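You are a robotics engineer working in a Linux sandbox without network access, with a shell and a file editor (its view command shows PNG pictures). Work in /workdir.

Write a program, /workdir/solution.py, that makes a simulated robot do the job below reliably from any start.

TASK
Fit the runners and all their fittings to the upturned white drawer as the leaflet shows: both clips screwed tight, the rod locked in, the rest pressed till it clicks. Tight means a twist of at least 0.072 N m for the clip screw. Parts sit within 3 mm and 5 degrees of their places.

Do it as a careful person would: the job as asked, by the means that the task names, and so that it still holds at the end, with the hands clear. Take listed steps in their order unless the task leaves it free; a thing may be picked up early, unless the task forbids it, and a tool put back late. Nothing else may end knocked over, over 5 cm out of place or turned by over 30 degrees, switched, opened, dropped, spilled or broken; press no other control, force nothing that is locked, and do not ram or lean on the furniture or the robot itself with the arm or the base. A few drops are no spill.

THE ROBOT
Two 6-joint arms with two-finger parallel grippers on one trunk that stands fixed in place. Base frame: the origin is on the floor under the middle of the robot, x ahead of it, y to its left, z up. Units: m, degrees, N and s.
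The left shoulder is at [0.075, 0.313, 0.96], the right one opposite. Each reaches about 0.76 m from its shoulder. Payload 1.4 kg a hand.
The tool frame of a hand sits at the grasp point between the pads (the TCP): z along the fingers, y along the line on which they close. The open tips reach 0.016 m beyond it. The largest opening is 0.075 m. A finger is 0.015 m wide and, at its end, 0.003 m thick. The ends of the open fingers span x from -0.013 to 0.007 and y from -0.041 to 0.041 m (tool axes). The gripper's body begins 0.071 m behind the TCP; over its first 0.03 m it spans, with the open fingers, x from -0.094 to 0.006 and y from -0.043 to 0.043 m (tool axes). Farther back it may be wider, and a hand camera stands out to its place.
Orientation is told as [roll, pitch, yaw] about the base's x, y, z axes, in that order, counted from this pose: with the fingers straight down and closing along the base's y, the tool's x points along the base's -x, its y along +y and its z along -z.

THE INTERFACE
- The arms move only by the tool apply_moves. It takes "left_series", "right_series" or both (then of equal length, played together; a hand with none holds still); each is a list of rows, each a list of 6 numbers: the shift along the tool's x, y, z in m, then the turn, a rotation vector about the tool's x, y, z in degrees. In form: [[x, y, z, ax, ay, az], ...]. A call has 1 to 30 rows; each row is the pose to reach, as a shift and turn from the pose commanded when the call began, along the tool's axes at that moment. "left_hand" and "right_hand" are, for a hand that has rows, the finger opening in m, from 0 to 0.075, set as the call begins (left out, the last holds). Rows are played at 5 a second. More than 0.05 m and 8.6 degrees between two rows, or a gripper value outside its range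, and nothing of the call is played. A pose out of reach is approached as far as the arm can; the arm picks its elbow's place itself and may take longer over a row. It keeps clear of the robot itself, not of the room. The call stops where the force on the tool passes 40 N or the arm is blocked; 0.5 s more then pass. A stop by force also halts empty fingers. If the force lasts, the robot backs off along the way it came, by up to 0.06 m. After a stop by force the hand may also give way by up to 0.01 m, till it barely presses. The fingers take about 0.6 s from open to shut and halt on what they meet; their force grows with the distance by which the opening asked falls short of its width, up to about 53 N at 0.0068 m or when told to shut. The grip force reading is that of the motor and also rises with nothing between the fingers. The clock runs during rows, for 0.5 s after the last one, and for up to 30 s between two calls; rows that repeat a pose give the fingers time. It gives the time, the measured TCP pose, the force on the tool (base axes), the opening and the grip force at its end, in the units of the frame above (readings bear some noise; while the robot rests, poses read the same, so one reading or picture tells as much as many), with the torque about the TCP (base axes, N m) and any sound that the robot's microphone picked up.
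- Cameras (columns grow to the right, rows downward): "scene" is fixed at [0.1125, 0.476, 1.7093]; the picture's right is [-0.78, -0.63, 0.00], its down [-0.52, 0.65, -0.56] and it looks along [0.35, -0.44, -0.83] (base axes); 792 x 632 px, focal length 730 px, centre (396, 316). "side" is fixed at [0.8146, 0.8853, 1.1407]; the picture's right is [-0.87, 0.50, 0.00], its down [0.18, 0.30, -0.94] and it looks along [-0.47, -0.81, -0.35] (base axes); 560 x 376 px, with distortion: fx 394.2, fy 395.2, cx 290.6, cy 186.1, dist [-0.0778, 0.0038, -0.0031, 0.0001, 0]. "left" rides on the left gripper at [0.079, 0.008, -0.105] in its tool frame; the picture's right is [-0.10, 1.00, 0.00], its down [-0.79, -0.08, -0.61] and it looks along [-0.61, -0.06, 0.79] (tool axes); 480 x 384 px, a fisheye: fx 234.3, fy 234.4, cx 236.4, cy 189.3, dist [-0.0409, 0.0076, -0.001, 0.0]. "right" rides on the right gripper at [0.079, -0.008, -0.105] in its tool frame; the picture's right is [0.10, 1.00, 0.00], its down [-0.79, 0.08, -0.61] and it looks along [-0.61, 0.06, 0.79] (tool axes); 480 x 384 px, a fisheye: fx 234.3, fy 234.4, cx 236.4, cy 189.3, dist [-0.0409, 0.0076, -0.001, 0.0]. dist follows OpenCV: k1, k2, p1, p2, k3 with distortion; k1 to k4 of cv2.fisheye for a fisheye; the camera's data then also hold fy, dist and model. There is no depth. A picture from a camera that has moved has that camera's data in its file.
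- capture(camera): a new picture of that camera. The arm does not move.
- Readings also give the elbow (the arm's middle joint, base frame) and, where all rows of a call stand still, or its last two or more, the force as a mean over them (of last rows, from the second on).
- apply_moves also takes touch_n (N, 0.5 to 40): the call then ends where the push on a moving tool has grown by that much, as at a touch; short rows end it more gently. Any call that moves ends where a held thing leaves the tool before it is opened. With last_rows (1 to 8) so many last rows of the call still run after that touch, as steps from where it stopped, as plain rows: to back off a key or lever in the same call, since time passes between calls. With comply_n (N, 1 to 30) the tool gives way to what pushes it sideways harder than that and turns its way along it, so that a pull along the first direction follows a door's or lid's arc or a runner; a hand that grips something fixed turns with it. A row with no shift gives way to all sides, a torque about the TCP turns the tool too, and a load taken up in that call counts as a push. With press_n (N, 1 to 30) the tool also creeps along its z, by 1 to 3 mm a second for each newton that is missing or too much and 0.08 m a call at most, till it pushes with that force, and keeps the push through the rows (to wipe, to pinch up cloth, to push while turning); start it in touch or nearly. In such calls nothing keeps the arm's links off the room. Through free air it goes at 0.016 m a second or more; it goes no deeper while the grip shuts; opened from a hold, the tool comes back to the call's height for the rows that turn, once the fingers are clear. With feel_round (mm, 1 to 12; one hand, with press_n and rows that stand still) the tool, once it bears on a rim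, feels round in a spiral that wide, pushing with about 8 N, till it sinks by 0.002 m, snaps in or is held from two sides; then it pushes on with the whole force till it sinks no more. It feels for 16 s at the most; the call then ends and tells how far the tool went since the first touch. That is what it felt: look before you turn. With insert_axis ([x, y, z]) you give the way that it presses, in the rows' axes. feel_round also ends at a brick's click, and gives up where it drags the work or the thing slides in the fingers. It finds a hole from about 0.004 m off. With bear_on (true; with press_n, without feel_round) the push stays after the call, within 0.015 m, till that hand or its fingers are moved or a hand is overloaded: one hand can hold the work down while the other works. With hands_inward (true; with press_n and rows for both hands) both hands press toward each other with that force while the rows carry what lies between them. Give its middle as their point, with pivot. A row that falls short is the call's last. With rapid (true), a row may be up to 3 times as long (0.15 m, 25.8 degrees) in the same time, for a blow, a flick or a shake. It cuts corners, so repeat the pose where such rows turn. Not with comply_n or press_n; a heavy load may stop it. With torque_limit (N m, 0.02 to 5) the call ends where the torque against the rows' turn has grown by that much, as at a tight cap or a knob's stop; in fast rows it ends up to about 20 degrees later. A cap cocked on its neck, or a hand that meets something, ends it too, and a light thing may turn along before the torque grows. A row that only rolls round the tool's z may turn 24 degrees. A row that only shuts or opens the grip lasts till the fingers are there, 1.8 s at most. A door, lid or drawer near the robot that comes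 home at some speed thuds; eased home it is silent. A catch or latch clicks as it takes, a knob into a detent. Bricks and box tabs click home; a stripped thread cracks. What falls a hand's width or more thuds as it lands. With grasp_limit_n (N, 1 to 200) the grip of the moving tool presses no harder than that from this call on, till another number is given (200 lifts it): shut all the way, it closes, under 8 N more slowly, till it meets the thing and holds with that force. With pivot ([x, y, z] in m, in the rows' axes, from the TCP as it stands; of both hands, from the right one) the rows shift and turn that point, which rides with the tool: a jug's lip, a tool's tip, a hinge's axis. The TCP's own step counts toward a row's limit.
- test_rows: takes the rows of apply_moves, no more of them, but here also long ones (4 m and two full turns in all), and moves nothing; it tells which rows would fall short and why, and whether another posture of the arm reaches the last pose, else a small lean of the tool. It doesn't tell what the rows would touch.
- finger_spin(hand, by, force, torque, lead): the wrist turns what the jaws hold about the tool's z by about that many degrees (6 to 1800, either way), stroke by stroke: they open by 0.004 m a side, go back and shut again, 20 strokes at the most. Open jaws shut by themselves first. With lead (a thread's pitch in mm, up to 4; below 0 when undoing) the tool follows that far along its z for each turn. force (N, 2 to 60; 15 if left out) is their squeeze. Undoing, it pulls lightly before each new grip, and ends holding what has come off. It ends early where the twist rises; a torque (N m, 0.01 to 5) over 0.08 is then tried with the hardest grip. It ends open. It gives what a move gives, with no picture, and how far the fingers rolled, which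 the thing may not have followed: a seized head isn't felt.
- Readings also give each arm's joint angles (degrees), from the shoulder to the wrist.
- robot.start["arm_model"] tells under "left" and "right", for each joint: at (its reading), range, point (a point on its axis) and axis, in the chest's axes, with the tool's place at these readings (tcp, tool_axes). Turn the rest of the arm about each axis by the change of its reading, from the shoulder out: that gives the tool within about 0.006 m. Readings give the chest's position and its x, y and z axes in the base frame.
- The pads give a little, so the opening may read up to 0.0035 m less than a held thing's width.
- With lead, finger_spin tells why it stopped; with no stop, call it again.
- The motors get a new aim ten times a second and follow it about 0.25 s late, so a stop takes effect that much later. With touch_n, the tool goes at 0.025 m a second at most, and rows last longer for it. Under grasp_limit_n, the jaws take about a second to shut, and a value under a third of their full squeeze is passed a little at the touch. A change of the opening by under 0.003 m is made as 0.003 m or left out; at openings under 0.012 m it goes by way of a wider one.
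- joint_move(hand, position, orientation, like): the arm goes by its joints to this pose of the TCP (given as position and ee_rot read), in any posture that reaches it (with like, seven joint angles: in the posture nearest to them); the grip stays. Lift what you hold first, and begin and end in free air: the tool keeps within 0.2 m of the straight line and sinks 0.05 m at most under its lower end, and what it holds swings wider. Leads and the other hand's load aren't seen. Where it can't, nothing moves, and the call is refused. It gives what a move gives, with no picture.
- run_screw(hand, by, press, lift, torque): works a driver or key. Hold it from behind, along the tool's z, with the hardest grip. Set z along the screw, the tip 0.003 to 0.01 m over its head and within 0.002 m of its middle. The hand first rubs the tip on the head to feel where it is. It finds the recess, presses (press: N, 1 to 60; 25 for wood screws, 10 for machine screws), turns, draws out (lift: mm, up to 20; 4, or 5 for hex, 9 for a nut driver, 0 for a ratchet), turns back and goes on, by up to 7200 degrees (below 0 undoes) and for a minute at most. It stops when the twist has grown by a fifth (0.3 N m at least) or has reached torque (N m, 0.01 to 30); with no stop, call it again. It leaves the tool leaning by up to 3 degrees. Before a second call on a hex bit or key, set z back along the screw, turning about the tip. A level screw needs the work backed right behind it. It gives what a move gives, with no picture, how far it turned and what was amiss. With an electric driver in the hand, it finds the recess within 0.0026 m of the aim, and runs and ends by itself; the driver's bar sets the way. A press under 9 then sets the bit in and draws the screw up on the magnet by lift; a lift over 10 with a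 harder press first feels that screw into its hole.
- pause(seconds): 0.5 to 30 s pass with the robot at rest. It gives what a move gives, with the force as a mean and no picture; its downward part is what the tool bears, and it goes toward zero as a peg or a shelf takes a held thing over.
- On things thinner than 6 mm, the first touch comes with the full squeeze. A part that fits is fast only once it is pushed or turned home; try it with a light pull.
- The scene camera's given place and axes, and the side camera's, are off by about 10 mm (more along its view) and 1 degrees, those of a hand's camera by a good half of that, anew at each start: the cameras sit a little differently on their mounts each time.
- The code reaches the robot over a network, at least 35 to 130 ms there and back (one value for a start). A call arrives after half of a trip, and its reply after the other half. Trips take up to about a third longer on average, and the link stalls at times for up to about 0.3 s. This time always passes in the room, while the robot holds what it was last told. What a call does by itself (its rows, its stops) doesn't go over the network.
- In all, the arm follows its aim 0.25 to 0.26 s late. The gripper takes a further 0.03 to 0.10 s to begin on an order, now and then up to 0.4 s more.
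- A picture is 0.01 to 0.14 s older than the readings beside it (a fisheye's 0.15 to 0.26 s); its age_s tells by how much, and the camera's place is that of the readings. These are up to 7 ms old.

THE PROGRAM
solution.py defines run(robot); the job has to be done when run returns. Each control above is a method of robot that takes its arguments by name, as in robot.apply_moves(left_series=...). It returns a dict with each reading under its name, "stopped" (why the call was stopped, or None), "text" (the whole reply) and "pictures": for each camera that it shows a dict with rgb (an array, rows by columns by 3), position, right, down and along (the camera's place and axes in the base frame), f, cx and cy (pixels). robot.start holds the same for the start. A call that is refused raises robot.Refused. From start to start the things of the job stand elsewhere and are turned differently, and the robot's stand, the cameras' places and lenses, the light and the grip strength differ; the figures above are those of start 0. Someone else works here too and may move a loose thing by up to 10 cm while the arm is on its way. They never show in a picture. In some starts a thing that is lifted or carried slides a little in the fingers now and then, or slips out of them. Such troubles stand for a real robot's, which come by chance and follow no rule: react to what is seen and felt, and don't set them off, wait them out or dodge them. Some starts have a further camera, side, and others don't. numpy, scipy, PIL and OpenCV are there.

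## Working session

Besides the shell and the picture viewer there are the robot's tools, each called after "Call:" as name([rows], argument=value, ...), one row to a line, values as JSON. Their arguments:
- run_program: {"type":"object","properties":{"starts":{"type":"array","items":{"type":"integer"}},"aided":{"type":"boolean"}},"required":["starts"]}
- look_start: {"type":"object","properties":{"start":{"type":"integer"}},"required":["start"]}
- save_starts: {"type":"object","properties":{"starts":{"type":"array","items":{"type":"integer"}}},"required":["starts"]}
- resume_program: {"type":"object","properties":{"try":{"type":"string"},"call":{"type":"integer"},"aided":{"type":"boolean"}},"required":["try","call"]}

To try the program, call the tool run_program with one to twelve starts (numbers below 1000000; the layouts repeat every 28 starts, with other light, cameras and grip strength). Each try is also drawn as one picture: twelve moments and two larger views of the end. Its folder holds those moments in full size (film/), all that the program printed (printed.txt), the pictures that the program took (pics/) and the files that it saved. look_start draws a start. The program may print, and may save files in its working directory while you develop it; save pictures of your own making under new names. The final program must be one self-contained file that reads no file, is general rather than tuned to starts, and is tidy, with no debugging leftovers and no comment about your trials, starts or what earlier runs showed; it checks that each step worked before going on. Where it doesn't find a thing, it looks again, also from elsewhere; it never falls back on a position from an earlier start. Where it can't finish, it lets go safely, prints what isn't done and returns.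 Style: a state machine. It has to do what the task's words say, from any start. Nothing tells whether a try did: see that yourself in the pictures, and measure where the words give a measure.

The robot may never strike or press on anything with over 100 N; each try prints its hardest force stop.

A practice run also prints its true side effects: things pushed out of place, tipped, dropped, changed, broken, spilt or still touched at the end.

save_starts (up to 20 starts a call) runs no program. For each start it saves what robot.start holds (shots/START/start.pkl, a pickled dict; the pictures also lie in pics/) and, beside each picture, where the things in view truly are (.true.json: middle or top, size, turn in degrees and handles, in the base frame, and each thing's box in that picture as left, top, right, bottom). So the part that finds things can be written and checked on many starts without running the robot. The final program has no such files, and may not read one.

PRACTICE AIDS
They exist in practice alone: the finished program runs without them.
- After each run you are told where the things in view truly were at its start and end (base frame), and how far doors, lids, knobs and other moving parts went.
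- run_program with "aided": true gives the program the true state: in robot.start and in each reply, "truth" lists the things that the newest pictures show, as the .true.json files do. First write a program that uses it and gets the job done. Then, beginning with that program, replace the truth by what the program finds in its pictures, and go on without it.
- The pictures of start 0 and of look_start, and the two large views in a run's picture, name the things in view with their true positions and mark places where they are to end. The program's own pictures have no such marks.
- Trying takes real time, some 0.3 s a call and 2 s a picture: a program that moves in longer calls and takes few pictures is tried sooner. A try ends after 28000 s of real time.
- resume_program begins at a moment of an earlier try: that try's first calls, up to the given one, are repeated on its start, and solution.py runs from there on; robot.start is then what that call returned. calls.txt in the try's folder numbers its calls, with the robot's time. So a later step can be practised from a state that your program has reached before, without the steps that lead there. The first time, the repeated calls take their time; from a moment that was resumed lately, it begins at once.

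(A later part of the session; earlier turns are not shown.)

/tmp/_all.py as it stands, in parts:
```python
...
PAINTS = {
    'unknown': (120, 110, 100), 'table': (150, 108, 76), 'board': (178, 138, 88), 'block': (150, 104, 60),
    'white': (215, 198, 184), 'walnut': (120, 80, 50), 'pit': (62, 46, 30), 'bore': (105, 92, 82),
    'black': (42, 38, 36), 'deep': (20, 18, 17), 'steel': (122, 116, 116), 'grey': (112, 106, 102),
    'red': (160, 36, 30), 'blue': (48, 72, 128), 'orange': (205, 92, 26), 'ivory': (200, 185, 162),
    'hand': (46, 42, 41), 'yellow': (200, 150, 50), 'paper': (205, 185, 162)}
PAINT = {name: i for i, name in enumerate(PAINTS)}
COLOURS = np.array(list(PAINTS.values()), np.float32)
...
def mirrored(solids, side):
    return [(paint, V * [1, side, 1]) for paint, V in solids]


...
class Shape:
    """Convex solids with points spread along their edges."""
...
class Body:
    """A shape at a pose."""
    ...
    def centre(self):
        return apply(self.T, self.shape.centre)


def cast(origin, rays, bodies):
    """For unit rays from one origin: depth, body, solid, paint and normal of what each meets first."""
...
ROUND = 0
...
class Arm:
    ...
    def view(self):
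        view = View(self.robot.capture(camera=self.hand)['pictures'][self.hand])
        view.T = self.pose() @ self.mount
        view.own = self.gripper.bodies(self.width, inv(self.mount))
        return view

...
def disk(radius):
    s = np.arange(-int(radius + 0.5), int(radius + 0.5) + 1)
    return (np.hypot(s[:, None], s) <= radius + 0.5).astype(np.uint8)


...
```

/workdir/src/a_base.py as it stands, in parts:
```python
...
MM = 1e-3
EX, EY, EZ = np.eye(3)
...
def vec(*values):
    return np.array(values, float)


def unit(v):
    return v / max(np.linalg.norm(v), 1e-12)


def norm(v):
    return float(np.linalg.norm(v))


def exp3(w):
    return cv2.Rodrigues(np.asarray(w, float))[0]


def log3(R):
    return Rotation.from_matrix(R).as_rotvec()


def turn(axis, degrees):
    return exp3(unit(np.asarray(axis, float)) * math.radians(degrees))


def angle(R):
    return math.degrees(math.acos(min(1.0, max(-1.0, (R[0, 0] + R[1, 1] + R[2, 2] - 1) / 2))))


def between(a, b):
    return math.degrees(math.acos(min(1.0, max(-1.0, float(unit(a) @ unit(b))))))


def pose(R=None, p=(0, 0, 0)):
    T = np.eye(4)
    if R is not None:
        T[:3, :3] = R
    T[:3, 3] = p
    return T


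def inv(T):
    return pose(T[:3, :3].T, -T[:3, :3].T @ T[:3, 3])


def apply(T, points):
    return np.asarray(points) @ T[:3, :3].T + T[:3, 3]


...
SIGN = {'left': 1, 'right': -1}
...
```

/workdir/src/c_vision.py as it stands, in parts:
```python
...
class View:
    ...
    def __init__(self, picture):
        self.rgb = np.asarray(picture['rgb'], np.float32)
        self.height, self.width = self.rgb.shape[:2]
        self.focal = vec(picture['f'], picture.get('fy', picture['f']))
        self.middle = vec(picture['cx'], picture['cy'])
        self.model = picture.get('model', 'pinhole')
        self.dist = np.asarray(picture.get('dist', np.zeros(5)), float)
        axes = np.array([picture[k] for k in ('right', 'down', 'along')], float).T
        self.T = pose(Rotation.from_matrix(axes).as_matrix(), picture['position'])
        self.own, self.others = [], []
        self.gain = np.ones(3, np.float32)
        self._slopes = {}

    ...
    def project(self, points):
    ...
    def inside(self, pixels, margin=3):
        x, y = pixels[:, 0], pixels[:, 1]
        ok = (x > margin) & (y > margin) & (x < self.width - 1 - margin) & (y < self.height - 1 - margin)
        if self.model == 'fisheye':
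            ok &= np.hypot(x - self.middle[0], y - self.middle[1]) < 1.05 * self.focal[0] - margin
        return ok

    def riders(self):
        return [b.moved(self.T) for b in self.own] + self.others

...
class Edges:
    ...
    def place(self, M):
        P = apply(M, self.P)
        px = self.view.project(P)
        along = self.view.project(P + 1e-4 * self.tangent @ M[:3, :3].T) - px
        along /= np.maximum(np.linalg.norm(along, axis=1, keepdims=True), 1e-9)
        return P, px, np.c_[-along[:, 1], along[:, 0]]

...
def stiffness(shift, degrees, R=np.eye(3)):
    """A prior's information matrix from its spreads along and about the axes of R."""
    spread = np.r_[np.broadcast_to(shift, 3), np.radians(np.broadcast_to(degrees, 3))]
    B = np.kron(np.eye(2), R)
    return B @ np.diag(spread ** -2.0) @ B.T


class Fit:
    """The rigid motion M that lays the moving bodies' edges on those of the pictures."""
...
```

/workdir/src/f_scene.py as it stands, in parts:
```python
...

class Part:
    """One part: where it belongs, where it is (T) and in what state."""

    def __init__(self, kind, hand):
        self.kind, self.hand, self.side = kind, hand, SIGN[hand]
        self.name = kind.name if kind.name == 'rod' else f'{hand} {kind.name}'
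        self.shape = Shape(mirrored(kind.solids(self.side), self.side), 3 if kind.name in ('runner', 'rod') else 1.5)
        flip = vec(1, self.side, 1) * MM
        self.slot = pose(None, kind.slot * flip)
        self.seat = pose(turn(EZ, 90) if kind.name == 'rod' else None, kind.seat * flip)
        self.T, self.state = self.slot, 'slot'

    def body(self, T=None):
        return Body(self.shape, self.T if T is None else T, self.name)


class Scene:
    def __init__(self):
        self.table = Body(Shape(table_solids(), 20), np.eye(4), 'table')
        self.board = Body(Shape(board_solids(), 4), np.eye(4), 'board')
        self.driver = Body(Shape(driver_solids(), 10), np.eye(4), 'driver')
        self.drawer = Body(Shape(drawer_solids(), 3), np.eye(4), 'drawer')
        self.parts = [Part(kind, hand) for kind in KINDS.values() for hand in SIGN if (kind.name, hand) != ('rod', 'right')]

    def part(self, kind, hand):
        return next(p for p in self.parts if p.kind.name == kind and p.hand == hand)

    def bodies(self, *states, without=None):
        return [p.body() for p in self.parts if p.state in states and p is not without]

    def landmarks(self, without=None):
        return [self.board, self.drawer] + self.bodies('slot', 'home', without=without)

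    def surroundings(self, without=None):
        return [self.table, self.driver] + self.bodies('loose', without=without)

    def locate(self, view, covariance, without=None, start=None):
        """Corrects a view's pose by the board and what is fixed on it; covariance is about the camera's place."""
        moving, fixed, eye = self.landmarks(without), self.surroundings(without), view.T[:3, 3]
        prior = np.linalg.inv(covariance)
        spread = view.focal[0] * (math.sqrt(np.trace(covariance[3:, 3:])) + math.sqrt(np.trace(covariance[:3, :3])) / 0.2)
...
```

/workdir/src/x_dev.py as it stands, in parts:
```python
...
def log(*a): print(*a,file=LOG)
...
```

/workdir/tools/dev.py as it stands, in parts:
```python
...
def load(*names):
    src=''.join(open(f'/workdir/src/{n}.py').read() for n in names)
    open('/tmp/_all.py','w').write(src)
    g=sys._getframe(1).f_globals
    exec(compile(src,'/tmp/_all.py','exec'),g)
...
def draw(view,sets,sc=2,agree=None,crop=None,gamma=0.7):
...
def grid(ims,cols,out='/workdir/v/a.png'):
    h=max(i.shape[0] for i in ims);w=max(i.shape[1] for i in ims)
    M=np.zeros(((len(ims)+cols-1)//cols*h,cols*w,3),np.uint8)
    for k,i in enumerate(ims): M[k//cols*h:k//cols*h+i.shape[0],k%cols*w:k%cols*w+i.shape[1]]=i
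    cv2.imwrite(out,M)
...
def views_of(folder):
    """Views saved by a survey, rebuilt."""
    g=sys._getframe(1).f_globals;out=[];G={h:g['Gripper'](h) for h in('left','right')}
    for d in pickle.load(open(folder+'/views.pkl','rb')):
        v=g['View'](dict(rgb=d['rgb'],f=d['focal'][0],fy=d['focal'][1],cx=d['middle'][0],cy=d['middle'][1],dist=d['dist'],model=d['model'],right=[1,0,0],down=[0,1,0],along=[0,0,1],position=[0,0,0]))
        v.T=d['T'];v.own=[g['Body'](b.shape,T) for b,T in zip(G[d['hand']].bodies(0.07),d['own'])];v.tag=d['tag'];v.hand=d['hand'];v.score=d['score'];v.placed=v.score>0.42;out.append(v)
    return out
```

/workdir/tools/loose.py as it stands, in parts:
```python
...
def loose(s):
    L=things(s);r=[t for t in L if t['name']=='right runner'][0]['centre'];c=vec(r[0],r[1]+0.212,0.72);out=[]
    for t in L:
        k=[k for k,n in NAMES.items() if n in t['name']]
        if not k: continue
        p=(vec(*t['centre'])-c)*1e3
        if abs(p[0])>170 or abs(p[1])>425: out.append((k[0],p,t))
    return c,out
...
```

```bash
cd /workdir; python - <<'E'
s=open('src/f_scene.py').read()
a=s.index('class Part:');b=s.index('class Scene:')
s=s[:a]+'''class Part:
    """One part: where it belongs, where it is (T) and in what state: slot, loose, lost, held, set or home."""

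    def __init__(self, kind, hand):
        self.kind, self.hand, self.side = kind, hand, SIGN[hand]
        self.name = kind.name if kind.name == 'rod' else f'{hand} {kind.name}'
        self.shape = Shape(mirrored(kind.solids(self.side), self.side), 3 if kind.name in ('runner', 'rod') else 1.5)
        flip = vec(1, self.side, 1) * MM
        self.slot = pose(None, kind.slot * flip)
        self.seat = pose(turn(EZ, 90) if kind.name == 'rod' else None, kind.seat * flip)
        self.T, self.state = self.slot, 'slot'
        self.axis = EX if kind.name == 'rod' else EZ if kind.folds == ROUND else None
        spins = [np.eye(3)] if self.axis is None else [turn(self.axis, a) for a in range(0, 360, 15)]
        self.twins = np.array([turn(EZ, a) @ R for a in (0, 180)[:max(kind.folds, 1)] for R in spins])
        self.hull = self.shape.V[ConvexHull(self.shape.V).vertices]
        self.weight = np.average([s.V.mean(0) for s in self.shape.solids], 0, [ConvexHull(s.V).volume for s in self.shape.solids])
        self.rests = self._rests()

    def _rests(self):
        """The part's downward directions when it lies on a flat top, each with the tilt that it then survives."""
        V = self.hull
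        if self.axis is not None:
            V = V[np.abs(V[:, 1]) < 0.01 * MM]
            V = np.vstack([V + 0.05 * EY, V - 0.05 * EY])
        hull, rests = ConvexHull(V), []
        for e in hull.equations:
            height = -(e[:3] @ self.weight + e[3])
            if any(between(e[:3], d) < 2 for down, _ in rests for d in self.twins @ down) or height > 0.04:
                continue
            flat = (V[np.abs(V @ e[:3] + e[3]) < 0.05 * MM] - self.weight) @ facing(e[:3]).T
            margin = math.degrees(math.atan2(-ConvexHull(flat[:, :2]).equations[:, 2].max(), height))
            if margin > 2:
                rests.append((e[:3], margin))
        return rests

    def body(self, T=None):
        return Body(self.shape, self.T if T is None else T, self.name)

    def nearest(self, T, goal):
        """Of the poses that look the same as T, the one nearest to goal."""
        R = max(T[:3, :3] @ self.twins, key=lambda R: np.sum(R * goal[:3, :3]))
        if self.axis is not None:
            R = R @ exp3(self.axis * (log3(R.T @ goal[:3, :3]) @ self.axis))
        return pose(R, T[:3, 3])

    def apart(self, A, B):
        """How far the part's farthest point moves from one pose to the other."""
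        return float(np.linalg.norm(apply(self.nearest(A, B), self.hull) - apply(B, self.hull), axis=1).max())


def facing(down):
    """The least turn that makes this direction point down."""
    axis = np.cross(down, -EZ)
    return turn(axis if norm(axis) > 1e-6 else EY, between(down, -EZ))


'''+s[b:]
s=s.replace("self.bodies('loose', without=without)","self.bodies('loose', 'set', without=without)")
open('src/f_scene.py','w').write(s)
E
cat > src/i_find.py <<'E'


# ---------------------------------------------------------------- finding parts

WOOD, NEUTRAL, RED, ORANGE, BLUE = range(5)
WOODEN = ('table', 'board', 'block', 'walnut', 'pit')
FAMILY = np.array([WOOD if name in WOODEN else {'red': RED, 'orange': ORANGE, 'blue': BLUE}.get(name, NEUTRAL) for name in PAINTS])
TINTS = {'board': (0, 0, 0), 'table': (-0.2, -0.26, -0.26), 'white': (0.17, 0.3, 0.54)}
LIGHTNESS = {'black': -1.05, 'steel': -0.2, 'grey': -0.25, 'ivory': 0.1}


def main_paint(part):
    return part.shape.solids[0].paint


def colours_of(view, bodies):
    """Each pixel's colour family and lightness, judged against the wood and the drawer in the same picture."""
    if view.colours is None:
        logs = np.log(cv2.GaussianBlur(view.rgb, (0, 0), 0.7) + 3)
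        y, x = np.mgrid[4:view.height:8, 4:view.width:8].reshape(2, -1)
        rays = view.rays(np.c_[x, y])
        depth, _, _, paint, _ = cast(view.T[:3, 3], rays, bodies)
        paint[~view.inside(np.c_[x, y]) | ~on_table(view.T[:3, 3] + rays * np.minimum(depth, 9)[:, None])] = 0
        known = [logs[y, x][paint == PAINT[name]] - tint for name, tint in TINTS.items()]
        known = np.vstack(known) if sum(map(len, known)) > 10 else np.log(COLOURS[[PAINT['board']]])
        logs -= np.median(known - known[:, 1:2], 0) + np.median(known[:, 1])
        red, blue = logs[..., 0] - logs[..., 1], logs[..., 2] - logs[..., 1]
        rules = [(red > 0.24) & (blue < -0.55 * red), (red > 0.42), blue - red > 0.75, blue - red > 0.16]
        view.colours = np.select(rules, [ORANGE, RED, BLUE, NEUTRAL], WOOD).astype(np.uint8), logs[..., 1]
    return view.colours


def on_table(points):
    """Whether points lie where nothing but the table and the job's things is to be seen."""
    x, y = points[:, 0], points[:, 1]
    behind = np.where(y > 0, 0.283, 0.235) + 0.2 * (np.abs(y) > 0.48)
    return (points[:, 2] > -0.001) & (x > -0.2045) & (x < behind) & (y > -0.6) & (y < 0.58)


class Patch:
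    """The pixels of a view round a place: what is known to lie there, and where something else shows."""

    def __init__(self, view, scene, part=None, centre=None, radius=None):
        bodies = scene.landmarks(part) + scene.surroundings(part) + view.riders()
        family, light = colours_of(view, bodies)
        self.view, self.eye = view, view.T[:3, 3]
        low, high = vec(0, 0), vec(view.width, view.height)
        if centre is not None:
            middle, reach = view.project(centre)[0], 1.15 * view.focal[0] * radius / max(norm(centre - self.eye), 0.05) + 3
            low, high = np.clip(middle - reach, low, high - 4), np.clip(middle + reach, low + 4, high)
        window = np.s_[int(low[1]):int(high[1]), int(low[0]):int(high[0])]
        y, x = np.mgrid[window]
        self.size, self.pixels = x.shape, np.c_[x.ravel(), y.ravel()].astype(float)
        self.rays = view.rays(self.pixels)
        self.depth, which, _, paint, _ = cast(self.eye, self.rays, bodies)
        self.behind = self.eye + self.rays * np.minimum(self.depth, 9)[:, None]
        fair = view.inside(self.pixels) & on_table(self.behind)
        wood = self._shrunk(fair & (FAMILY[paint] == WOOD) & (paint > 0))
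        white = self._shrunk(fair & (paint == PAINT['white']))
        self.light, shows = light[window].ravel(), family[window].ravel()
        dark = self.light < (np.median(self.light[white]) if white.any() else 0) - 0.45
        self.plain = wood | white
        self.shows = np.where(wood | white & ((shows != NEUTRAL) | dark), shows, WOOD)
        self.shows[white & (shows == WOOD) & dark] = NEUTRAL
        self.family = shows

    def _shrunk(self, mask):
        return cv2.erode(mask.reshape(self.size).astype(np.uint8), disk(2)).ravel() > 0

    def blobs(self, family):
        """The connected areas of one colour family, as lists of pixel numbers."""
        mask = cv2.morphologyEx((self.shows == family).reshape(self.size).astype(np.uint8), cv2.MORPH_OPEN, disk(0.9))
        count, labels = cv2.connectedComponents(cv2.dilate(mask, disk(1.4)))
        labels = (labels * mask).ravel()
        at = np.flatnonzero(labels)
        return [at[labels[at] == k] for k in range(1, count)]

    def drawn(self, body):
        """The pixels in which the body would show, and the colour family of each."""
        depth, _, _, paint, _ = cast(self.eye, self.rays, [body])
        return depth < self.depth + 0.001, FAMILY[paint]

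    def cover(self, body):
        """How many of the body's pixels lie before a plain background, and how many of those have its colours."""
        drawn, family = self.drawn(body)
        drawn &= self.plain
        return vec(drawn.sum(), (self.shows == family)[drawn].sum())


class Spot:
    """A place where a picture shows something that isn't accounted for."""

    def __init__(self, patch, pixels, family):
        behind = patch.behind[pixels]
        ray = unit(patch.rays[pixels].mean(0))
        self.ground = float(np.percentile(behind[:, 2], 30))
        far = (self.ground + 0.007 - patch.eye[2]) / min(ray[2], -0.05)
        self.place, self.family, self.far = patch.eye + far * ray, family, far
        self.area = len(pixels) * (far / patch.view.focal[0]) ** 2
        self.light = float(np.median(patch.light[pixels]))

    def unlike(self, part):
        """How badly the spot's size and shade suit the part."""
        paint = main_paint(part)
        if FAMILY[paint] != self.family:
            return math.inf
        size = math.log(self.area / (0.22 * ConvexHull(part.hull).area))
        shade = self.light - LIGHTNESS.get(list(PAINTS)[paint], self.light)
        return (size / (1.1 if size < 0 else 0.5)) ** 2 + (shade / 0.55) ** 2 + self.far / 0.25


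def spots_in(view, scene, part=None):
    patch = Patch(view, scene, part)
    spots = [Spot(patch, pixels, family) for family in (NEUTRAL, RED, ORANGE, BLUE) for pixels in patch.blobs(family) if len(pixels) > 14]
    return [s for s in spots if s.area > 20 * MM * MM and s.far < 0.42]


def even_turns(step):
    """Downward directions spread evenly over the sphere."""
    n = int(41253 / step ** 2)
    z, a = 1 - (2 * np.arange(n) + 1) / n, np.arange(n) * math.pi * (3 - math.sqrt(5))
    return np.c_[np.sqrt(1 - z * z) * np.cos(a), np.sqrt(1 - z * z) * np.sin(a), z]


def orientations(part):
    """Orientations to try for a loose part, with a mark on those in which it lies flat."""
    if part.axis is None:
        downs = even_turns(13)
    else:
        downs = np.array([turn(EY, a) @ part.axis for a in range(0, 181, 6)])
    yaws = lambda step: np.array([turn(EZ, a) for a in range(0, 360, step)])
    flat = np.vstack([yaws(4) @ facing(down) for down, _ in part.rests])
    others = np.vstack([yaws(12) @ facing(down) for down in downs])
    return np.vstack([flat, others]), np.arange(len(flat) + len(others)) < len(flat)


class Sighting:
    """The pose of a part near a place, from its outline and edges in some views."""

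    def __init__(self, part, views, scene, space, place):
        self.part, self.views, self.space = part, views, space
        self.fixed = scene.landmarks(part) + scene.surroundings(part)
        self.patches = [Patch(v, scene, part, place, 1.5 * part.shape.radius + 0.012) for v in views]
        self.masks = [self._mask(patch, place) for patch in self.patches]
        self.score, self.lead, self.T = 0.0, 0.0, None
        if max(mask.sum() for mask in self.masks) < 20:
            return
        self.ranked = sorted((self.polished(T, flat) for T, flat in self._guesses()), key=lambda found: -found[0])
        self.score, self.T = self.ranked[0][:2]
        self.lead = self.score - max([s for s, T, *_ in self.ranked if part.apart(T, self.T) > 0.004], default=0.0)

    def _mask(self, patch, place):
        mask, way = np.zeros(len(patch.pixels), bool), unit(place - patch.eye)
        blobs = patch.blobs(FAMILY[main_paint(self.part)])
        misses = [np.linalg.norm(patch.rays[b] - way, axis=1).min() * norm(place - patch.eye) for b in blobs]
        near = [(len(b) / (1 + (miss / 0.006) ** 2), i) for i, (b, miss) in enumerate(zip(blobs, misses)) if miss < 0.02]
        if near:
            first = blobs[max(near)[1]]
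            for b in blobs:
                spread = np.linalg.norm(patch.rays[b] - patch.rays[first].mean(0), axis=1).max() * norm(place - patch.eye)
                mask[b] = b is first or (spread < self.part.shape.radius and len(b) > 8)
        return mask

    def _tangents(self):
        """Planes through the cameras that touch the outline, and whether the part surely ends there."""
        normals, offsets, sure, grounds = [], [], [], []
        for patch, mask in zip(self.patches, self.masks):
            if mask.sum() < 20:
                continue
            px, ground = patch.pixels[mask], np.percentile(patch.behind[mask, 2], 20)
            hidden = (~patch.plain | (patch.behind[:, 2] > ground + 0.003)) & ~mask
            hidden = cv2.dilate(hidden.reshape(patch.size).astype(np.uint8), disk(2)).ravel()[mask] > 0
            grounds.append(ground)
            for a in np.arange(16) * math.pi / 8:
                u = vec(math.cos(a), math.sin(a))
                i = (px @ u).argmax()
                edge = px[i] + 0.5 * u
                rays = patch.view.rays(np.array([edge, edge + vec(-u[1], u[0])]))
                normals.append(unit(np.cross(rays[1], rays[0])))
                offsets.append(normals[-1] @ patch.eye)
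                sure.append(not hidden[i])
        return np.array(normals), np.array(offsets), np.array(sure), min(grounds)

    def _guesses(self):
        part, family = self.part, FAMILY[main_paint(self.part)]
        N, D, sure, ground = self._tangents()
        V = np.vstack([s.V for s in part.shape.solids if FAMILY[s.paint] == family])
        V = V[ConvexHull(V).vertices].astype(np.float32)
        R, flat = orientations(part)
        reach = np.vstack([((N @ some).astype(np.float32) @ V.T).max(2) for some in np.array_split(R, 1 + len(R) // 500)])
        A, b = np.vstack([N, EZ]), np.c_[D - reach, ground - (R[:, 2] @ part.hull.T).min(1)]
        weight = np.r_[np.where(sure, 1, 0.02), 6.0]
        p = b * weight @ A @ np.linalg.inv(A.T @ (A * weight[:, None]))
        miss = (p @ A.T - b) / MM
        miss[:, :-1] = np.where(sure, miss[:, :-1], np.minimum(miss[:, :-1], 0))
        cost = np.log1p((miss / 0.8) ** 2).mean(1)
        corners = part.hull[::1 + len(part.hull) // 24] @ R.transpose(0, 2, 1) + p[:, None]
        cost += 0.5 * (corners[..., 2] < self.space.height(corners) - 0.003).mean(1)
        guesses = []
        for wanted, count in ((flat, 5), (~flat, 11)):
            for i in np.flatnonzero(wanted)[np.argsort(cost[wanted])][:400]:
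                T = pose(R[i], p[i])
                if len(guesses) < count and all(angle(part.nearest(T, G)[:3, :3].T @ G[:3, :3]) > 22 for G, _ in guesses):
                    guesses.append((T, flat[i]))
        return guesses

    def polished(self, T, flat):
        """A guess moved on to the pictures' edges, with its score."""
        part = self.part
        prior = stiffness((0.0015, 0.0015, 0.0004), (1.5, 1.5, 8)) if flat else stiffness((0.0015, 0.0015, 0.001), 8)
        body = part.body(T)
        fit = Fit(self.views, [body], self.fixed, body.centre(), prior, None, (4, 2.5, 1.5), 150)
        T = fit.M @ T
        both = either = 0
        for patch, mask in zip(self.patches, self.masks):
            drawn, family = patch.drawn(part.body(T))
            drawn &= patch.plain
            both += (drawn & (patch.shows == family)).sum()
            either += (drawn | mask).sum()
        overlap = both / max(either, 1)
        corners = apply(T, part.hull)
        lowest = (corners[:, 2] - self.space.height(corners)).min()
        leans = self.space.height(corners, 2).max() > corners[:, 2].min() + 0.005
        unlikely = 0.0 if flat else 0.02 if leans else 0.08
        return 0.6 * overlap + 0.4 * fit.score - unlikely - 0.02 * min(max(abs(lowest) / MM - 1.5, 0), 2), T, overlap, fit.score, flat
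E
sed -i 's/        self.own, self.others = \[\], \[\]/        self.own, self.others, self.colours = [], [], None/' src/c_vision.py
cat > tools/t_spots.py <<'E'
import sys;sys.path.insert(0,'/workdir/tools');from dev import *
load('a_base','b_shapes','c_vision','d_models','e_arm','f_scene','g_space','i_find')
LL=pickle.load(open('/workdir/v/loose.pkl','rb'));scene=Scene()
for p in scene.parts:
    if p.hand=='left': print(p.name,[(d.round(2).tolist(),round(m)) for d,m in p.rests])
for f in sorted(glob.glob('/workdir/runs/01[57]_start*')):
    s=int(f.split('start')[1]);L=LL[s%28][1];V=[v for v in views_of(f) if v.placed and v.tag in('survey','rest')]
    for p in scene.parts: p.state='slot'
    out=[];t0=time.time()
    for p in scene.parts:
        c=sum(Patch(v,scene,p,p.body().centre(),p.shape.radius).cover(p.body()) for v in V if v.hand==p.hand)
        lost=any(k==p.kind.name and q[1]*p.side>0 for k,q,t in L);r=c[1]/max(c[0],1)
        if (lost and r>0.08) or (not lost and r<0.75) or c[0]<150: out.append(f"{p.name}{'*'*lost}:{r:.2f}/{c[0]:.0f}")
        if r<0.3: p.state='lost'
    t1=time.time();S=[x for v in V for x in spots_in(v,scene)];res=[]
    for p in scene.parts:
        if p.state!='lost': continue
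        T=[q for k,q,t in L if k==p.kind.name and q[1]*p.side>0]
        ok=lambda x:bool(T) and norm(x.place[:2]-T[0][:2]*MM)<0.012+p.shape.radius*0.7
        C=sorted([x for x in S if x.place[1]*p.side>-0.05],key=lambda x:x.unlike(p))
        g=[x for x in C if ok(x)];b=[x for x in C if not any(norm(x.place[:2]-q[:2]*MM)<0.035 for k,q,t in L)]
        res.append(f"{p.name[0]}.{p.kind.name} {g[0].unlike(p) if g else -1:.1f}"+(f"<{b[0].unlike(p):.1f}@{b[0].place[0]*1e3:.0f},{b[0].place[1]*1e3:.0f}>" if b and b[0].unlike(p)<5 else ''))
    print(s,out,len(S),' '.join(res),f'{t1-t0:.1f} {time.time()-t1:.1f}')
E
OMP_NUM_THREADS=1 python tools/t_spots.py
```

```text
left clip [([-0.0, 0.0, 1.0], 70), ([0.13, 0.05, -0.99], 33), ([-1.0, -0.0, -0.0], 12), ([-0.0, -1.0, -0.0], 12), ([-0.75, -0.66, -0.0], 12), ([0.0, 1.0, 0.0], 14), ([1.0, 0.0, 0.0], 14)]
left screw [([-0.99, 0.0, -0.14], 42), ([0.0, 0.0, -1.0], 8), ([0.0, 0.0, 1.0], 27)]
left wheel [([1.0, -0.0, 0.0], 23), ([-0.0, -0.0, 1.0], 64), ([-0.66, -0.0, -0.75], 26), ([0.0, 0.0, -1.0], 14)]
left lever [([1.0, -0.0, -0.0], 13), ([-0.0, 0.0, -1.0], 11), ([-0.0, -1.0, 0.0], 31), ([-1.0, 0.0, 0.0], 7), ([-0.23, 0.0, 0.97], 32), ([-0.0, 1.0, -0.0], 31), ([0.5, -0.0, -0.86], 8)]
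left runner [([0.0, -1.0, 0.0], 39), ([0.0, -0.55, 0.84], 18), ([0.0, 0.7, -0.72], 5), ([-0.0, -0.39, -0.92], 26), ([-0.0, 1.0, -0.0], 41)]
left damper [([-0.0, 1.0, -0.0], 35), ([-0.0, -1.0, 0.0], 35), ([-0.0, -0.0, -1.0], 11), ([0.0, 0.0, 1.0], 37), ([1.0, -0.0, 0.0], 11)]
left buffer [([1.0, -0.0, 0.0], 16), ([0.93, 0.0, 0.37], 5), ([-0.0, 0.0, -1.0], 10), ([0.0, -0.0, 1.0], 43)]
left bearing [([0.0, -1.0, 0.0], 41), ([1.0, -0.0, -0.0], 34), ([-0.0, -0.0, 1.0], 41), ([-0.0, -0.59, -0.81], 14), ([-0.66, 0.0, -0.75], 15), ([-0.0, -0.0, -1.0], 9)]
rod [([-0.0, -0.0, -1.0], 79)]
left lock [([-1.0, 0.0, -0.0], 10), ([-0.48, 0.0, -0.88], 3), ([0.0, 0.0, -1.0], 25), ([-0.0, -0.0, 1.0], 63), ([-0.0, -1.0, -0.0], 12)]
196 ['left screw:0.73/234', 'right runner:0.69/11619', 'right damper:0.74/1221', 'right bearing:0.00/1478', 'right lock:0.00/832'] 60 l.lever 0.9 l.buffer 1.5<1.3@75,41> r.buffer 1.7<1.3@75,41> l.bearing 1.7<1.4@124,12> r.bearing -1.0<1.0@212,-229> r.lock -1.0<1.8@-4,-458> 0.7 1.0
197 ['left clip:0.70/6364', 'left screw:0.57/224', 'right runner:0.74/7819', 'left bearing:0.73/1907', 'right bearing:0.00/2244'] 51 l.wheel 1.0<2.5@116,142> l.lever 1.1 r.lever 1.0 l.buffer 1.1<2.8@-102,144> r.buffer 2.2<1.2@-90,-142> r.bearing -1.0<1.1@-87,-451> 0.7 1.0
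198 ['left screw:0.59/261', 'right screw:0.73/247', 'left runner:0.71/9782', 'right runner:0.74/11552', 'right bearing:0.00/2306'] 61 r.wheel 1.2<1.0@96,-138> l.lever 0.9 l.buffer 1.4<1.1@-199,205> r.buffer 4.4<1.4@224,-391> l.bearing 1.1<2.2@-86,135> r.bearing -1.0<1.4@-198,-207> l.lock 1.4 0.7 0.9
199 ['left screw:0.64/205', 'left runner:0.72/8372', 'right runner:0.70/7536', 'right bearing:0.47/2135'] 59 l.clip 1.3<4.8@-196,354> l.wheel 1.1<1.2@107,135> r.damper 1.0<0.9@-200,-213> l.buffer 1.5<1.2@125,291> r.buffer 2.5<1.5@69,-52> l.bearing 0.9<1.4@107,135> 0.6 0.9
200 ['left screw:0.69/101', 'left lever:0.73/1077', 'left runner:0.71/14532', 'left damper:0.70/3762', 'right bearing:0.51/1462', 'right lock:0.00/1825'] 71 l.buffer 2.1<1.2@8,436> r.buffer 1.5<1.3@-198,-226> l.bearing 1.1<2.5@-104,127> r.lock -1.0<0.9@200,-206> 0.7 0.9
201 ['right clip:0.72/4908', 'right damper:0.60/919', 'right bearing:0.00/1891'] 59 l.wheel 1.1<1.3@-94,141> r.wheel 1.8<1.6@-199,-556> l.damper 1.0<0.9@-198,286> l.buffer 1.3<1.1@105,-31> r.buffer 2.2<1.1@105,-31> r.bearing -1.0<1.1@-198,-187> 0.7 1.0
202 ['left screw:0.58/211', 'right screw:0.71/223', 'right runner:0.67/5941', 'left damper:0.69/1742', 'right damper:0.52/939', 'right bearing:0.44/2073', 'right lock:0.68/1047'] 60 r.wheel 1.0<1.1@-81,-140> l.buffer 1.4<1.3@-130,219> r.buffer 2.6<1.7@152,-35> l.bearing 1.4<2.2@59,109> 0.7 1.0
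203 ['left clip:0.72/6964', 'left screw:0.62/178', 'right screw:0.65/172', 'left runner:0.71/14650', 'left buffer:0.27/357', 'right bearing:0.00/1940', 'right lock:0.00/1358'] 56 l.wheel 1.2<2.4@-187,232> l.buffer -1.0<2.0@-28,343> r.buffer 1.1<1.7@-116,-320> l.bearing 1.3<1.8@-187,232> r.bearing -1.0<1.2@199,-365> r.lock -1.0<1.0@189,-298> 0.8 1.0
204 ['right damper:0.65/2076', 'right bearing:0.54/2804'] 58 l.wheel 1.2<1.1@110,57> r.wheel 1.3<0.9@111,-88> l.buffer 1.5<1.8@203,123> r.buffer 1.4<1.6@195,-128> l.lock 1.3 0.7 0.9
205 ['left clip:0.70/4272', 'right runner:0.71/9788', 'left bearing:0.75/1326', 'right bearing:0.46/1297', 'left lock:0.59/1525', 'right lock:0.00/1366'] 69 l.wheel 1.3<1.2@127,115> r.wheel 1.2<1.6@314,-483> l.lever 1.1 l.buffer 1.6<1.5@-4,360> r.buffer 1.4<1.4@-73,-113> r.lock -1.0<2.0@187,-248> 0.6 0.9
206 ['left clip:0.75/6995', 'right screw:0.71/255', 'left runner:0.73/8192', 'right runner:0.67/7777', 'left damper:0.61/1209', 'right damper:0.74/1362', 'left buffer:0.37/674', 'right bearing:0.50/2188', 'right lock:0.00/954'] 59 r.wheel 1.1<1.6@-190,-461> r.buffer 2.2<1.4@-18,-322> l.lock 1.4 r.lock -1.0<1.7@191,-376> 0.7 1.0
207 ['right clip:0.73/5218', 'left screw:0.69/248', 'right screw:0.73/191', 'left lever:0.67/1768', 'left runner:0.75/8707', 'right runner:0.73/13294', 'left damper:0.68/1373', 'right damper:0.72/836', 'right bearing:0.00/1764', 'right lock:0.00/602'] 80 l.wheel 1.2<1.0@126,111> l.buffer 1.1<1.3@174,42> r.buffer 3.7<1.0@-200,-153> l.bearing 1.1<1.6@-25,117> r.bearing -1.0<1.0@51,-448> l.lock 1.3<4.2@-110,158> r.lock -1.0<1.6@193,-317> 0.7 0.9
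```

```bash
cd /workdir; cat > tools/v_spots.py <<'E'
import sys;sys.path.insert(0,'/workdir/tools');from dev import *
load('a_base','b_shapes','c_vision','d_models','e_arm','f_scene','g_space','i_find')
scene=Scene();ims=[]
for a in sys.argv[1:]:
    s,i=a.split(':');f=glob.glob(f'/workdir/runs/01[57]_start{s}')[0];V=[v for v in views_of(f) if v.placed and v.tag in('survey','rest')]
    for p in scene.parts: p.state='slot'
    for p in scene.parts:
        c=sum(Patch(v,scene,p,p.body().centre(),p.shape.radius).cover(p.body()) for v in V if v.hand==p.hand)
        if c[1]<0.2*c[0]: p.state='lost'
    v=V[int(i)];P=Patch(v,scene);im=draw(v,[],1,gamma=1)
    m=np.array([(60,100,140),(255,255,255),(0,0,255),(0,160,255),(255,80,0)],np.uint8)[P.shows];m[~P.plain]=np.array([(30,50,70),(90,90,90),(0,0,120),(0,80,120),(120,40,0)],np.uint8)[P.family[~P.plain]]
    ims+=[cv2.resize(x[:300],None,fx=1.5,fy=1.5) for x in(im,m.reshape(384,480,3))]
grid(ims,2)
E
OMP_NUM_THREADS=1 python tools/v_spots.py 203:1 207:9 207:11
```

```text
(no output)
```

View /workdir/v/a.png

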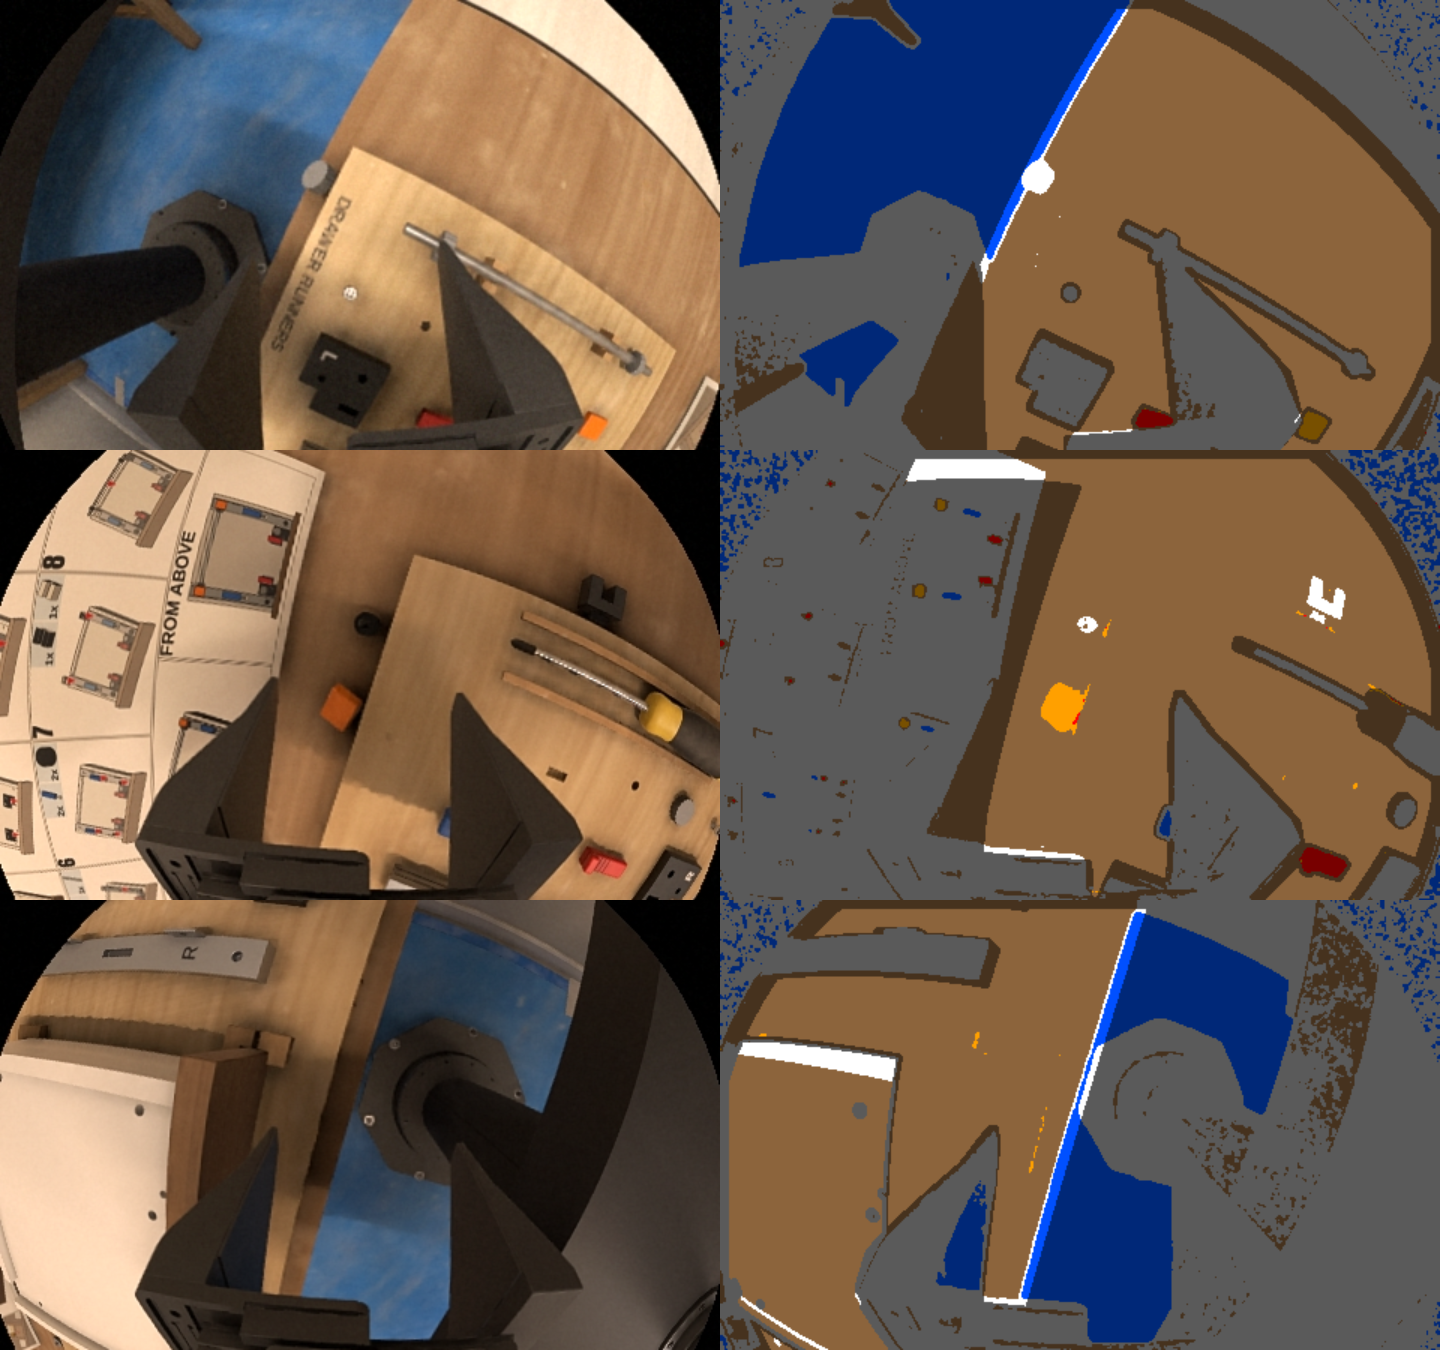

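```bash
cd /workdir; cat > /tmp/t.py <<'E'
import sys;sys.path.insert(0,'/workdir/tools');from dev import *
load('a_base','b_shapes','c_vision','d_models','e_arm','f_scene','g_space','i_find')
scene=Scene();names=list(PAINTS);D={n:[] for n in names};edge=[]
for s in range(196,208):
    V=[v for v in views_of(f'/workdir/runs/015_start{s}') if v.placed]
    for p in scene.parts: p.state='slot'
    for p in scene.parts:
        c=sum(Patch(v,scene,p,p.body().centre(),p.shape.radius).cover(p.body()) for v in V if v.hand==p.hand)
        if c[1]<0.15*c[0]: p.state='lost'
    e=[]
    for v in V:
        P=Patch(v,scene);paint=cast(P.eye,P.rays,scene.landmarks()+scene.surroundings()+v.riders())[3];paint[~v.inside(P.pixels)|~on_table(P.behind)]=0
        fl=(P.family==BLUE)&(P.behind[:,0]<-0.17)&(P.behind[:,0]>-0.204)&(paint==PAINT['table'])
        if fl.sum()>200: e.append(np.percentile(P.behind[fl,0],95))
        paint[(paint==PAINT['table'])&(np.abs(P.behind[:,0])<0.225)&(np.abs(P.behind[:,1])<0.48)]=0
        M=paint.reshape(P.size).astype(np.uint8);core=(cv2.erode(M,np.ones((5,5)))==cv2.dilate(M,np.ones((5,5)))).ravel()
        logs=np.log(cv2.GaussianBlur(v.rgb,(0,0),0.7)+3).reshape(-1,3);b=core&(paint==PAINT['board'])
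        if b.sum()<500: continue
        c=logs-logs[:,1:2];c-=np.median(c[b],0);c[:,1]=P.light
        for i,k in enumerate(names):
            x=c[core&(paint==i)];D[k].append(x[(x[:,1]<-0.6)|(np.arange(len(x))%10==0)])
    edge.append(round(np.median(e)*1e3))
print(edge)
for k in('board','walnut','block','black','steel','grey','ivory','orange','red'):
    c=np.vstack(D[k]);print(k)
    for lo,hi in((-3,-1.7),(-1.7,-1.3),(-1.3,-1),(-1,-0.6),(-0.6,1)):
        x=c[(c[:,1]>lo)&(c[:,1]<=hi)]
        if len(x)>50: print('  ',lo,len(x),'B-R',np.percentile(x[:,2]-x[:,0],[3,20,50,80,97]).round(2),'R-G',np.percentile(x[:,0],[3,20,50,80,97]).round(2))
E
OMP_NUM_THREADS=1 python /tmp/t.py
```

```text
[-196, -196, -196, -196, -195, -196, -196, -195, -195, -195, -196, -195]
board
   -3 3210 B-R [-1.05 -0.69 -0.39  0.1   0.47] R-G [-0.14 -0.01  0.17  0.27  0.41]
   -1.7 5961 B-R [-0.64 -0.31 -0.    0.34  0.55] R-G [-0.16 -0.09  0.02  0.11  0.21]
   -1.3 21268 B-R [-0.36 -0.2  -0.07  0.3   0.55] R-G [-0.2  -0.09  0.02  0.07  0.14]
   -1 199300 B-R [-0.28 -0.11 -0.05  0.02  0.32] R-G [-0.11 -0.    0.02  0.04  0.12]
   -0.6 593381 B-R [-0.07 -0.03  0.    0.03  0.07] R-G [-0.03 -0.01 -0.    0.01  0.03]
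walnut
   -3 1538 B-R [-0.84 -0.62 -0.48  0.03  0.46] R-G [-0.14  0.07  0.23  0.29  0.37]
   -1.7 8335 B-R [-0.63 -0.46 -0.32 -0.21  0.37] R-G [-0.1   0.13  0.17  0.21  0.26]
   -1.3 51973 B-R [-0.46 -0.31 -0.25 -0.19 -0.11] R-G [0.08 0.12 0.14 0.17 0.2 ]
   -1 129425 B-R [-0.41 -0.28 -0.21 -0.14 -0.07] R-G [0.07 0.1  0.13 0.15 0.18]
   -0.6 9326 B-R [-0.25 -0.18 -0.13 -0.08  0.  ] R-G [0.05 0.08 0.1  0.12 0.14]
block
   -3 375 B-R [-1.16 -0.88 -0.62 -0.36 -0.11] R-G [0.07 0.18 0.25 0.34 0.47]
   -1.7 1450 B-R [-0.9  -0.64 -0.47 -0.3  -0.11] R-G [0.06 0.12 0.17 0.23 0.32]
   -1.3 6278 B-R [-0.62 -0.48 -0.36 -0.21 -0.04] R-G [0.02 0.1  0.14 0.18 0.22]
   -1 28544 B-R [-0.47 -0.33 -0.22 -0.14 -0.02] R-G [0.02 0.07 0.1  0.14 0.18]
   -0.6 6175 B-R [-0.29 -0.14 -0.1  -0.06  0.01] R-G [0.01 0.04 0.06 0.07 0.13]
black
   -3 10026 B-R [-0.39 -0.17 -0.02  0.15  0.35] R-G [-0.12 -0.03  0.04  0.09  0.18]
   -1.7 39469 B-R [-0.21  0.02  0.19  0.33  0.38] R-G [-0.14 -0.11 -0.06  0.01  0.08]
   -1.3 68926 B-R [-0.01  0.2   0.28  0.35  0.4 ] R-G [-0.15 -0.12 -0.09 -0.06  0.02]
   -1 124855 B-R [0.07 0.27 0.33 0.38 0.43] R-G [-0.16 -0.13 -0.11 -0.09 -0.03]
   -0.6 5478 B-R [-0.65 -0.2   0.34  0.43  0.47] R-G [-0.17 -0.15 -0.12 -0.02  0.04]
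steel
   -3 636 B-R [-0.17  0.04  0.2   0.34  0.44] R-G [-0.14 -0.09 -0.04  0.02  0.11]
   -1.7 1520 B-R [-0.24  0.04  0.21  0.39  0.45] R-G [-0.16 -0.11 -0.05  0.01  0.1 ]
   -1.3 6976 B-R [-0.19  0.    0.13  0.25  0.41] R-G [-0.14 -0.07 -0.03  0.01  0.08]
   -1 51696 B-R [-0.06  0.04  0.11  0.23  0.44] R-G [-0.15 -0.07 -0.03 -0.    0.03]
   -0.6 39568 B-R [0.09 0.23 0.42 0.47 0.53] R-G [-0.2  -0.17 -0.14 -0.07 -0.02]
grey
   -1.7 251 B-R [-0.27 -0.02  0.12  0.22  0.31] R-G [-0.12 -0.06 -0.03  0.03  0.09]
   -1.3 1211 B-R [-0.11  0.09  0.2   0.3   0.39] R-G [-0.13 -0.1  -0.06 -0.01  0.05]
   -1 4945 B-R [-0.05  0.23  0.32  0.38  0.43] R-G [-0.15 -0.13 -0.1  -0.06  0.01]
   -0.6 2504 B-R [0.24 0.4  0.43 0.45 0.48] R-G [-0.17 -0.16 -0.15 -0.13 -0.06]
ivory
   -1.7 156 B-R [0.09 0.17 0.22 0.26 0.41] R-G [-0.13 -0.09 -0.07 -0.05 -0.03]
   -1.3 143 B-R [0.15 0.21 0.26 0.31 0.4 ] R-G [-0.15 -0.12 -0.1  -0.07 -0.03]
   -1 667 B-R [0.16 0.21 0.27 0.34 0.43] R-G [-0.16 -0.12 -0.09 -0.07 -0.04]
   -0.6 1313 B-R [0.09 0.21 0.29 0.37 0.46] R-G [-0.19 -0.14 -0.1  -0.06 -0.01]
orange
   -1.7 133 B-R [-1.71 -1.54 -1.01 -0.66 -0.31] R-G [0.2  0.33 0.45 0.55 0.71]
   -1.3 1374 B-R [-1.78 -1.46 -1.29 -0.89 -0.18] R-G [0.1  0.41 0.5  0.53 0.59]
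   -1 5576 B-R [-1.87 -1.47 -1.17 -0.99  0.05] R-G [0.   0.45 0.49 0.53 0.58]
   -0.6 2725 B-R [-1.63 -1.37 -1.08 -0.68 -0.01] R-G [0.01 0.36 0.45 0.48 0.51]
red
   -3 1425 B-R [-2.05 -1.68 -1.41 -1.21 -0.96] R-G [0.9  1.04 1.19 1.49 1.79]
   -1.7 4838 B-R [-1.52 -1.32 -1.17 -0.96 -0.59] R-G [0.7  0.96 1.08 1.21 1.39]
   -1.3 5290 B-R [-1.22 -1.08 -0.96 -0.8   0.34] R-G [-0.07  0.9   1.03  1.14  1.24]
   -1 6031 B-R [-1.07 -0.97 -0.84 -0.71 -0.3 ] R-G [0.29 0.88 0.99 1.08 1.16]
   -0.6 229 B-R [-0.86 -0.52 -0.41 -0.29 -0.14] R-G [0.12 0.55 0.66 0.75 0.97]
```

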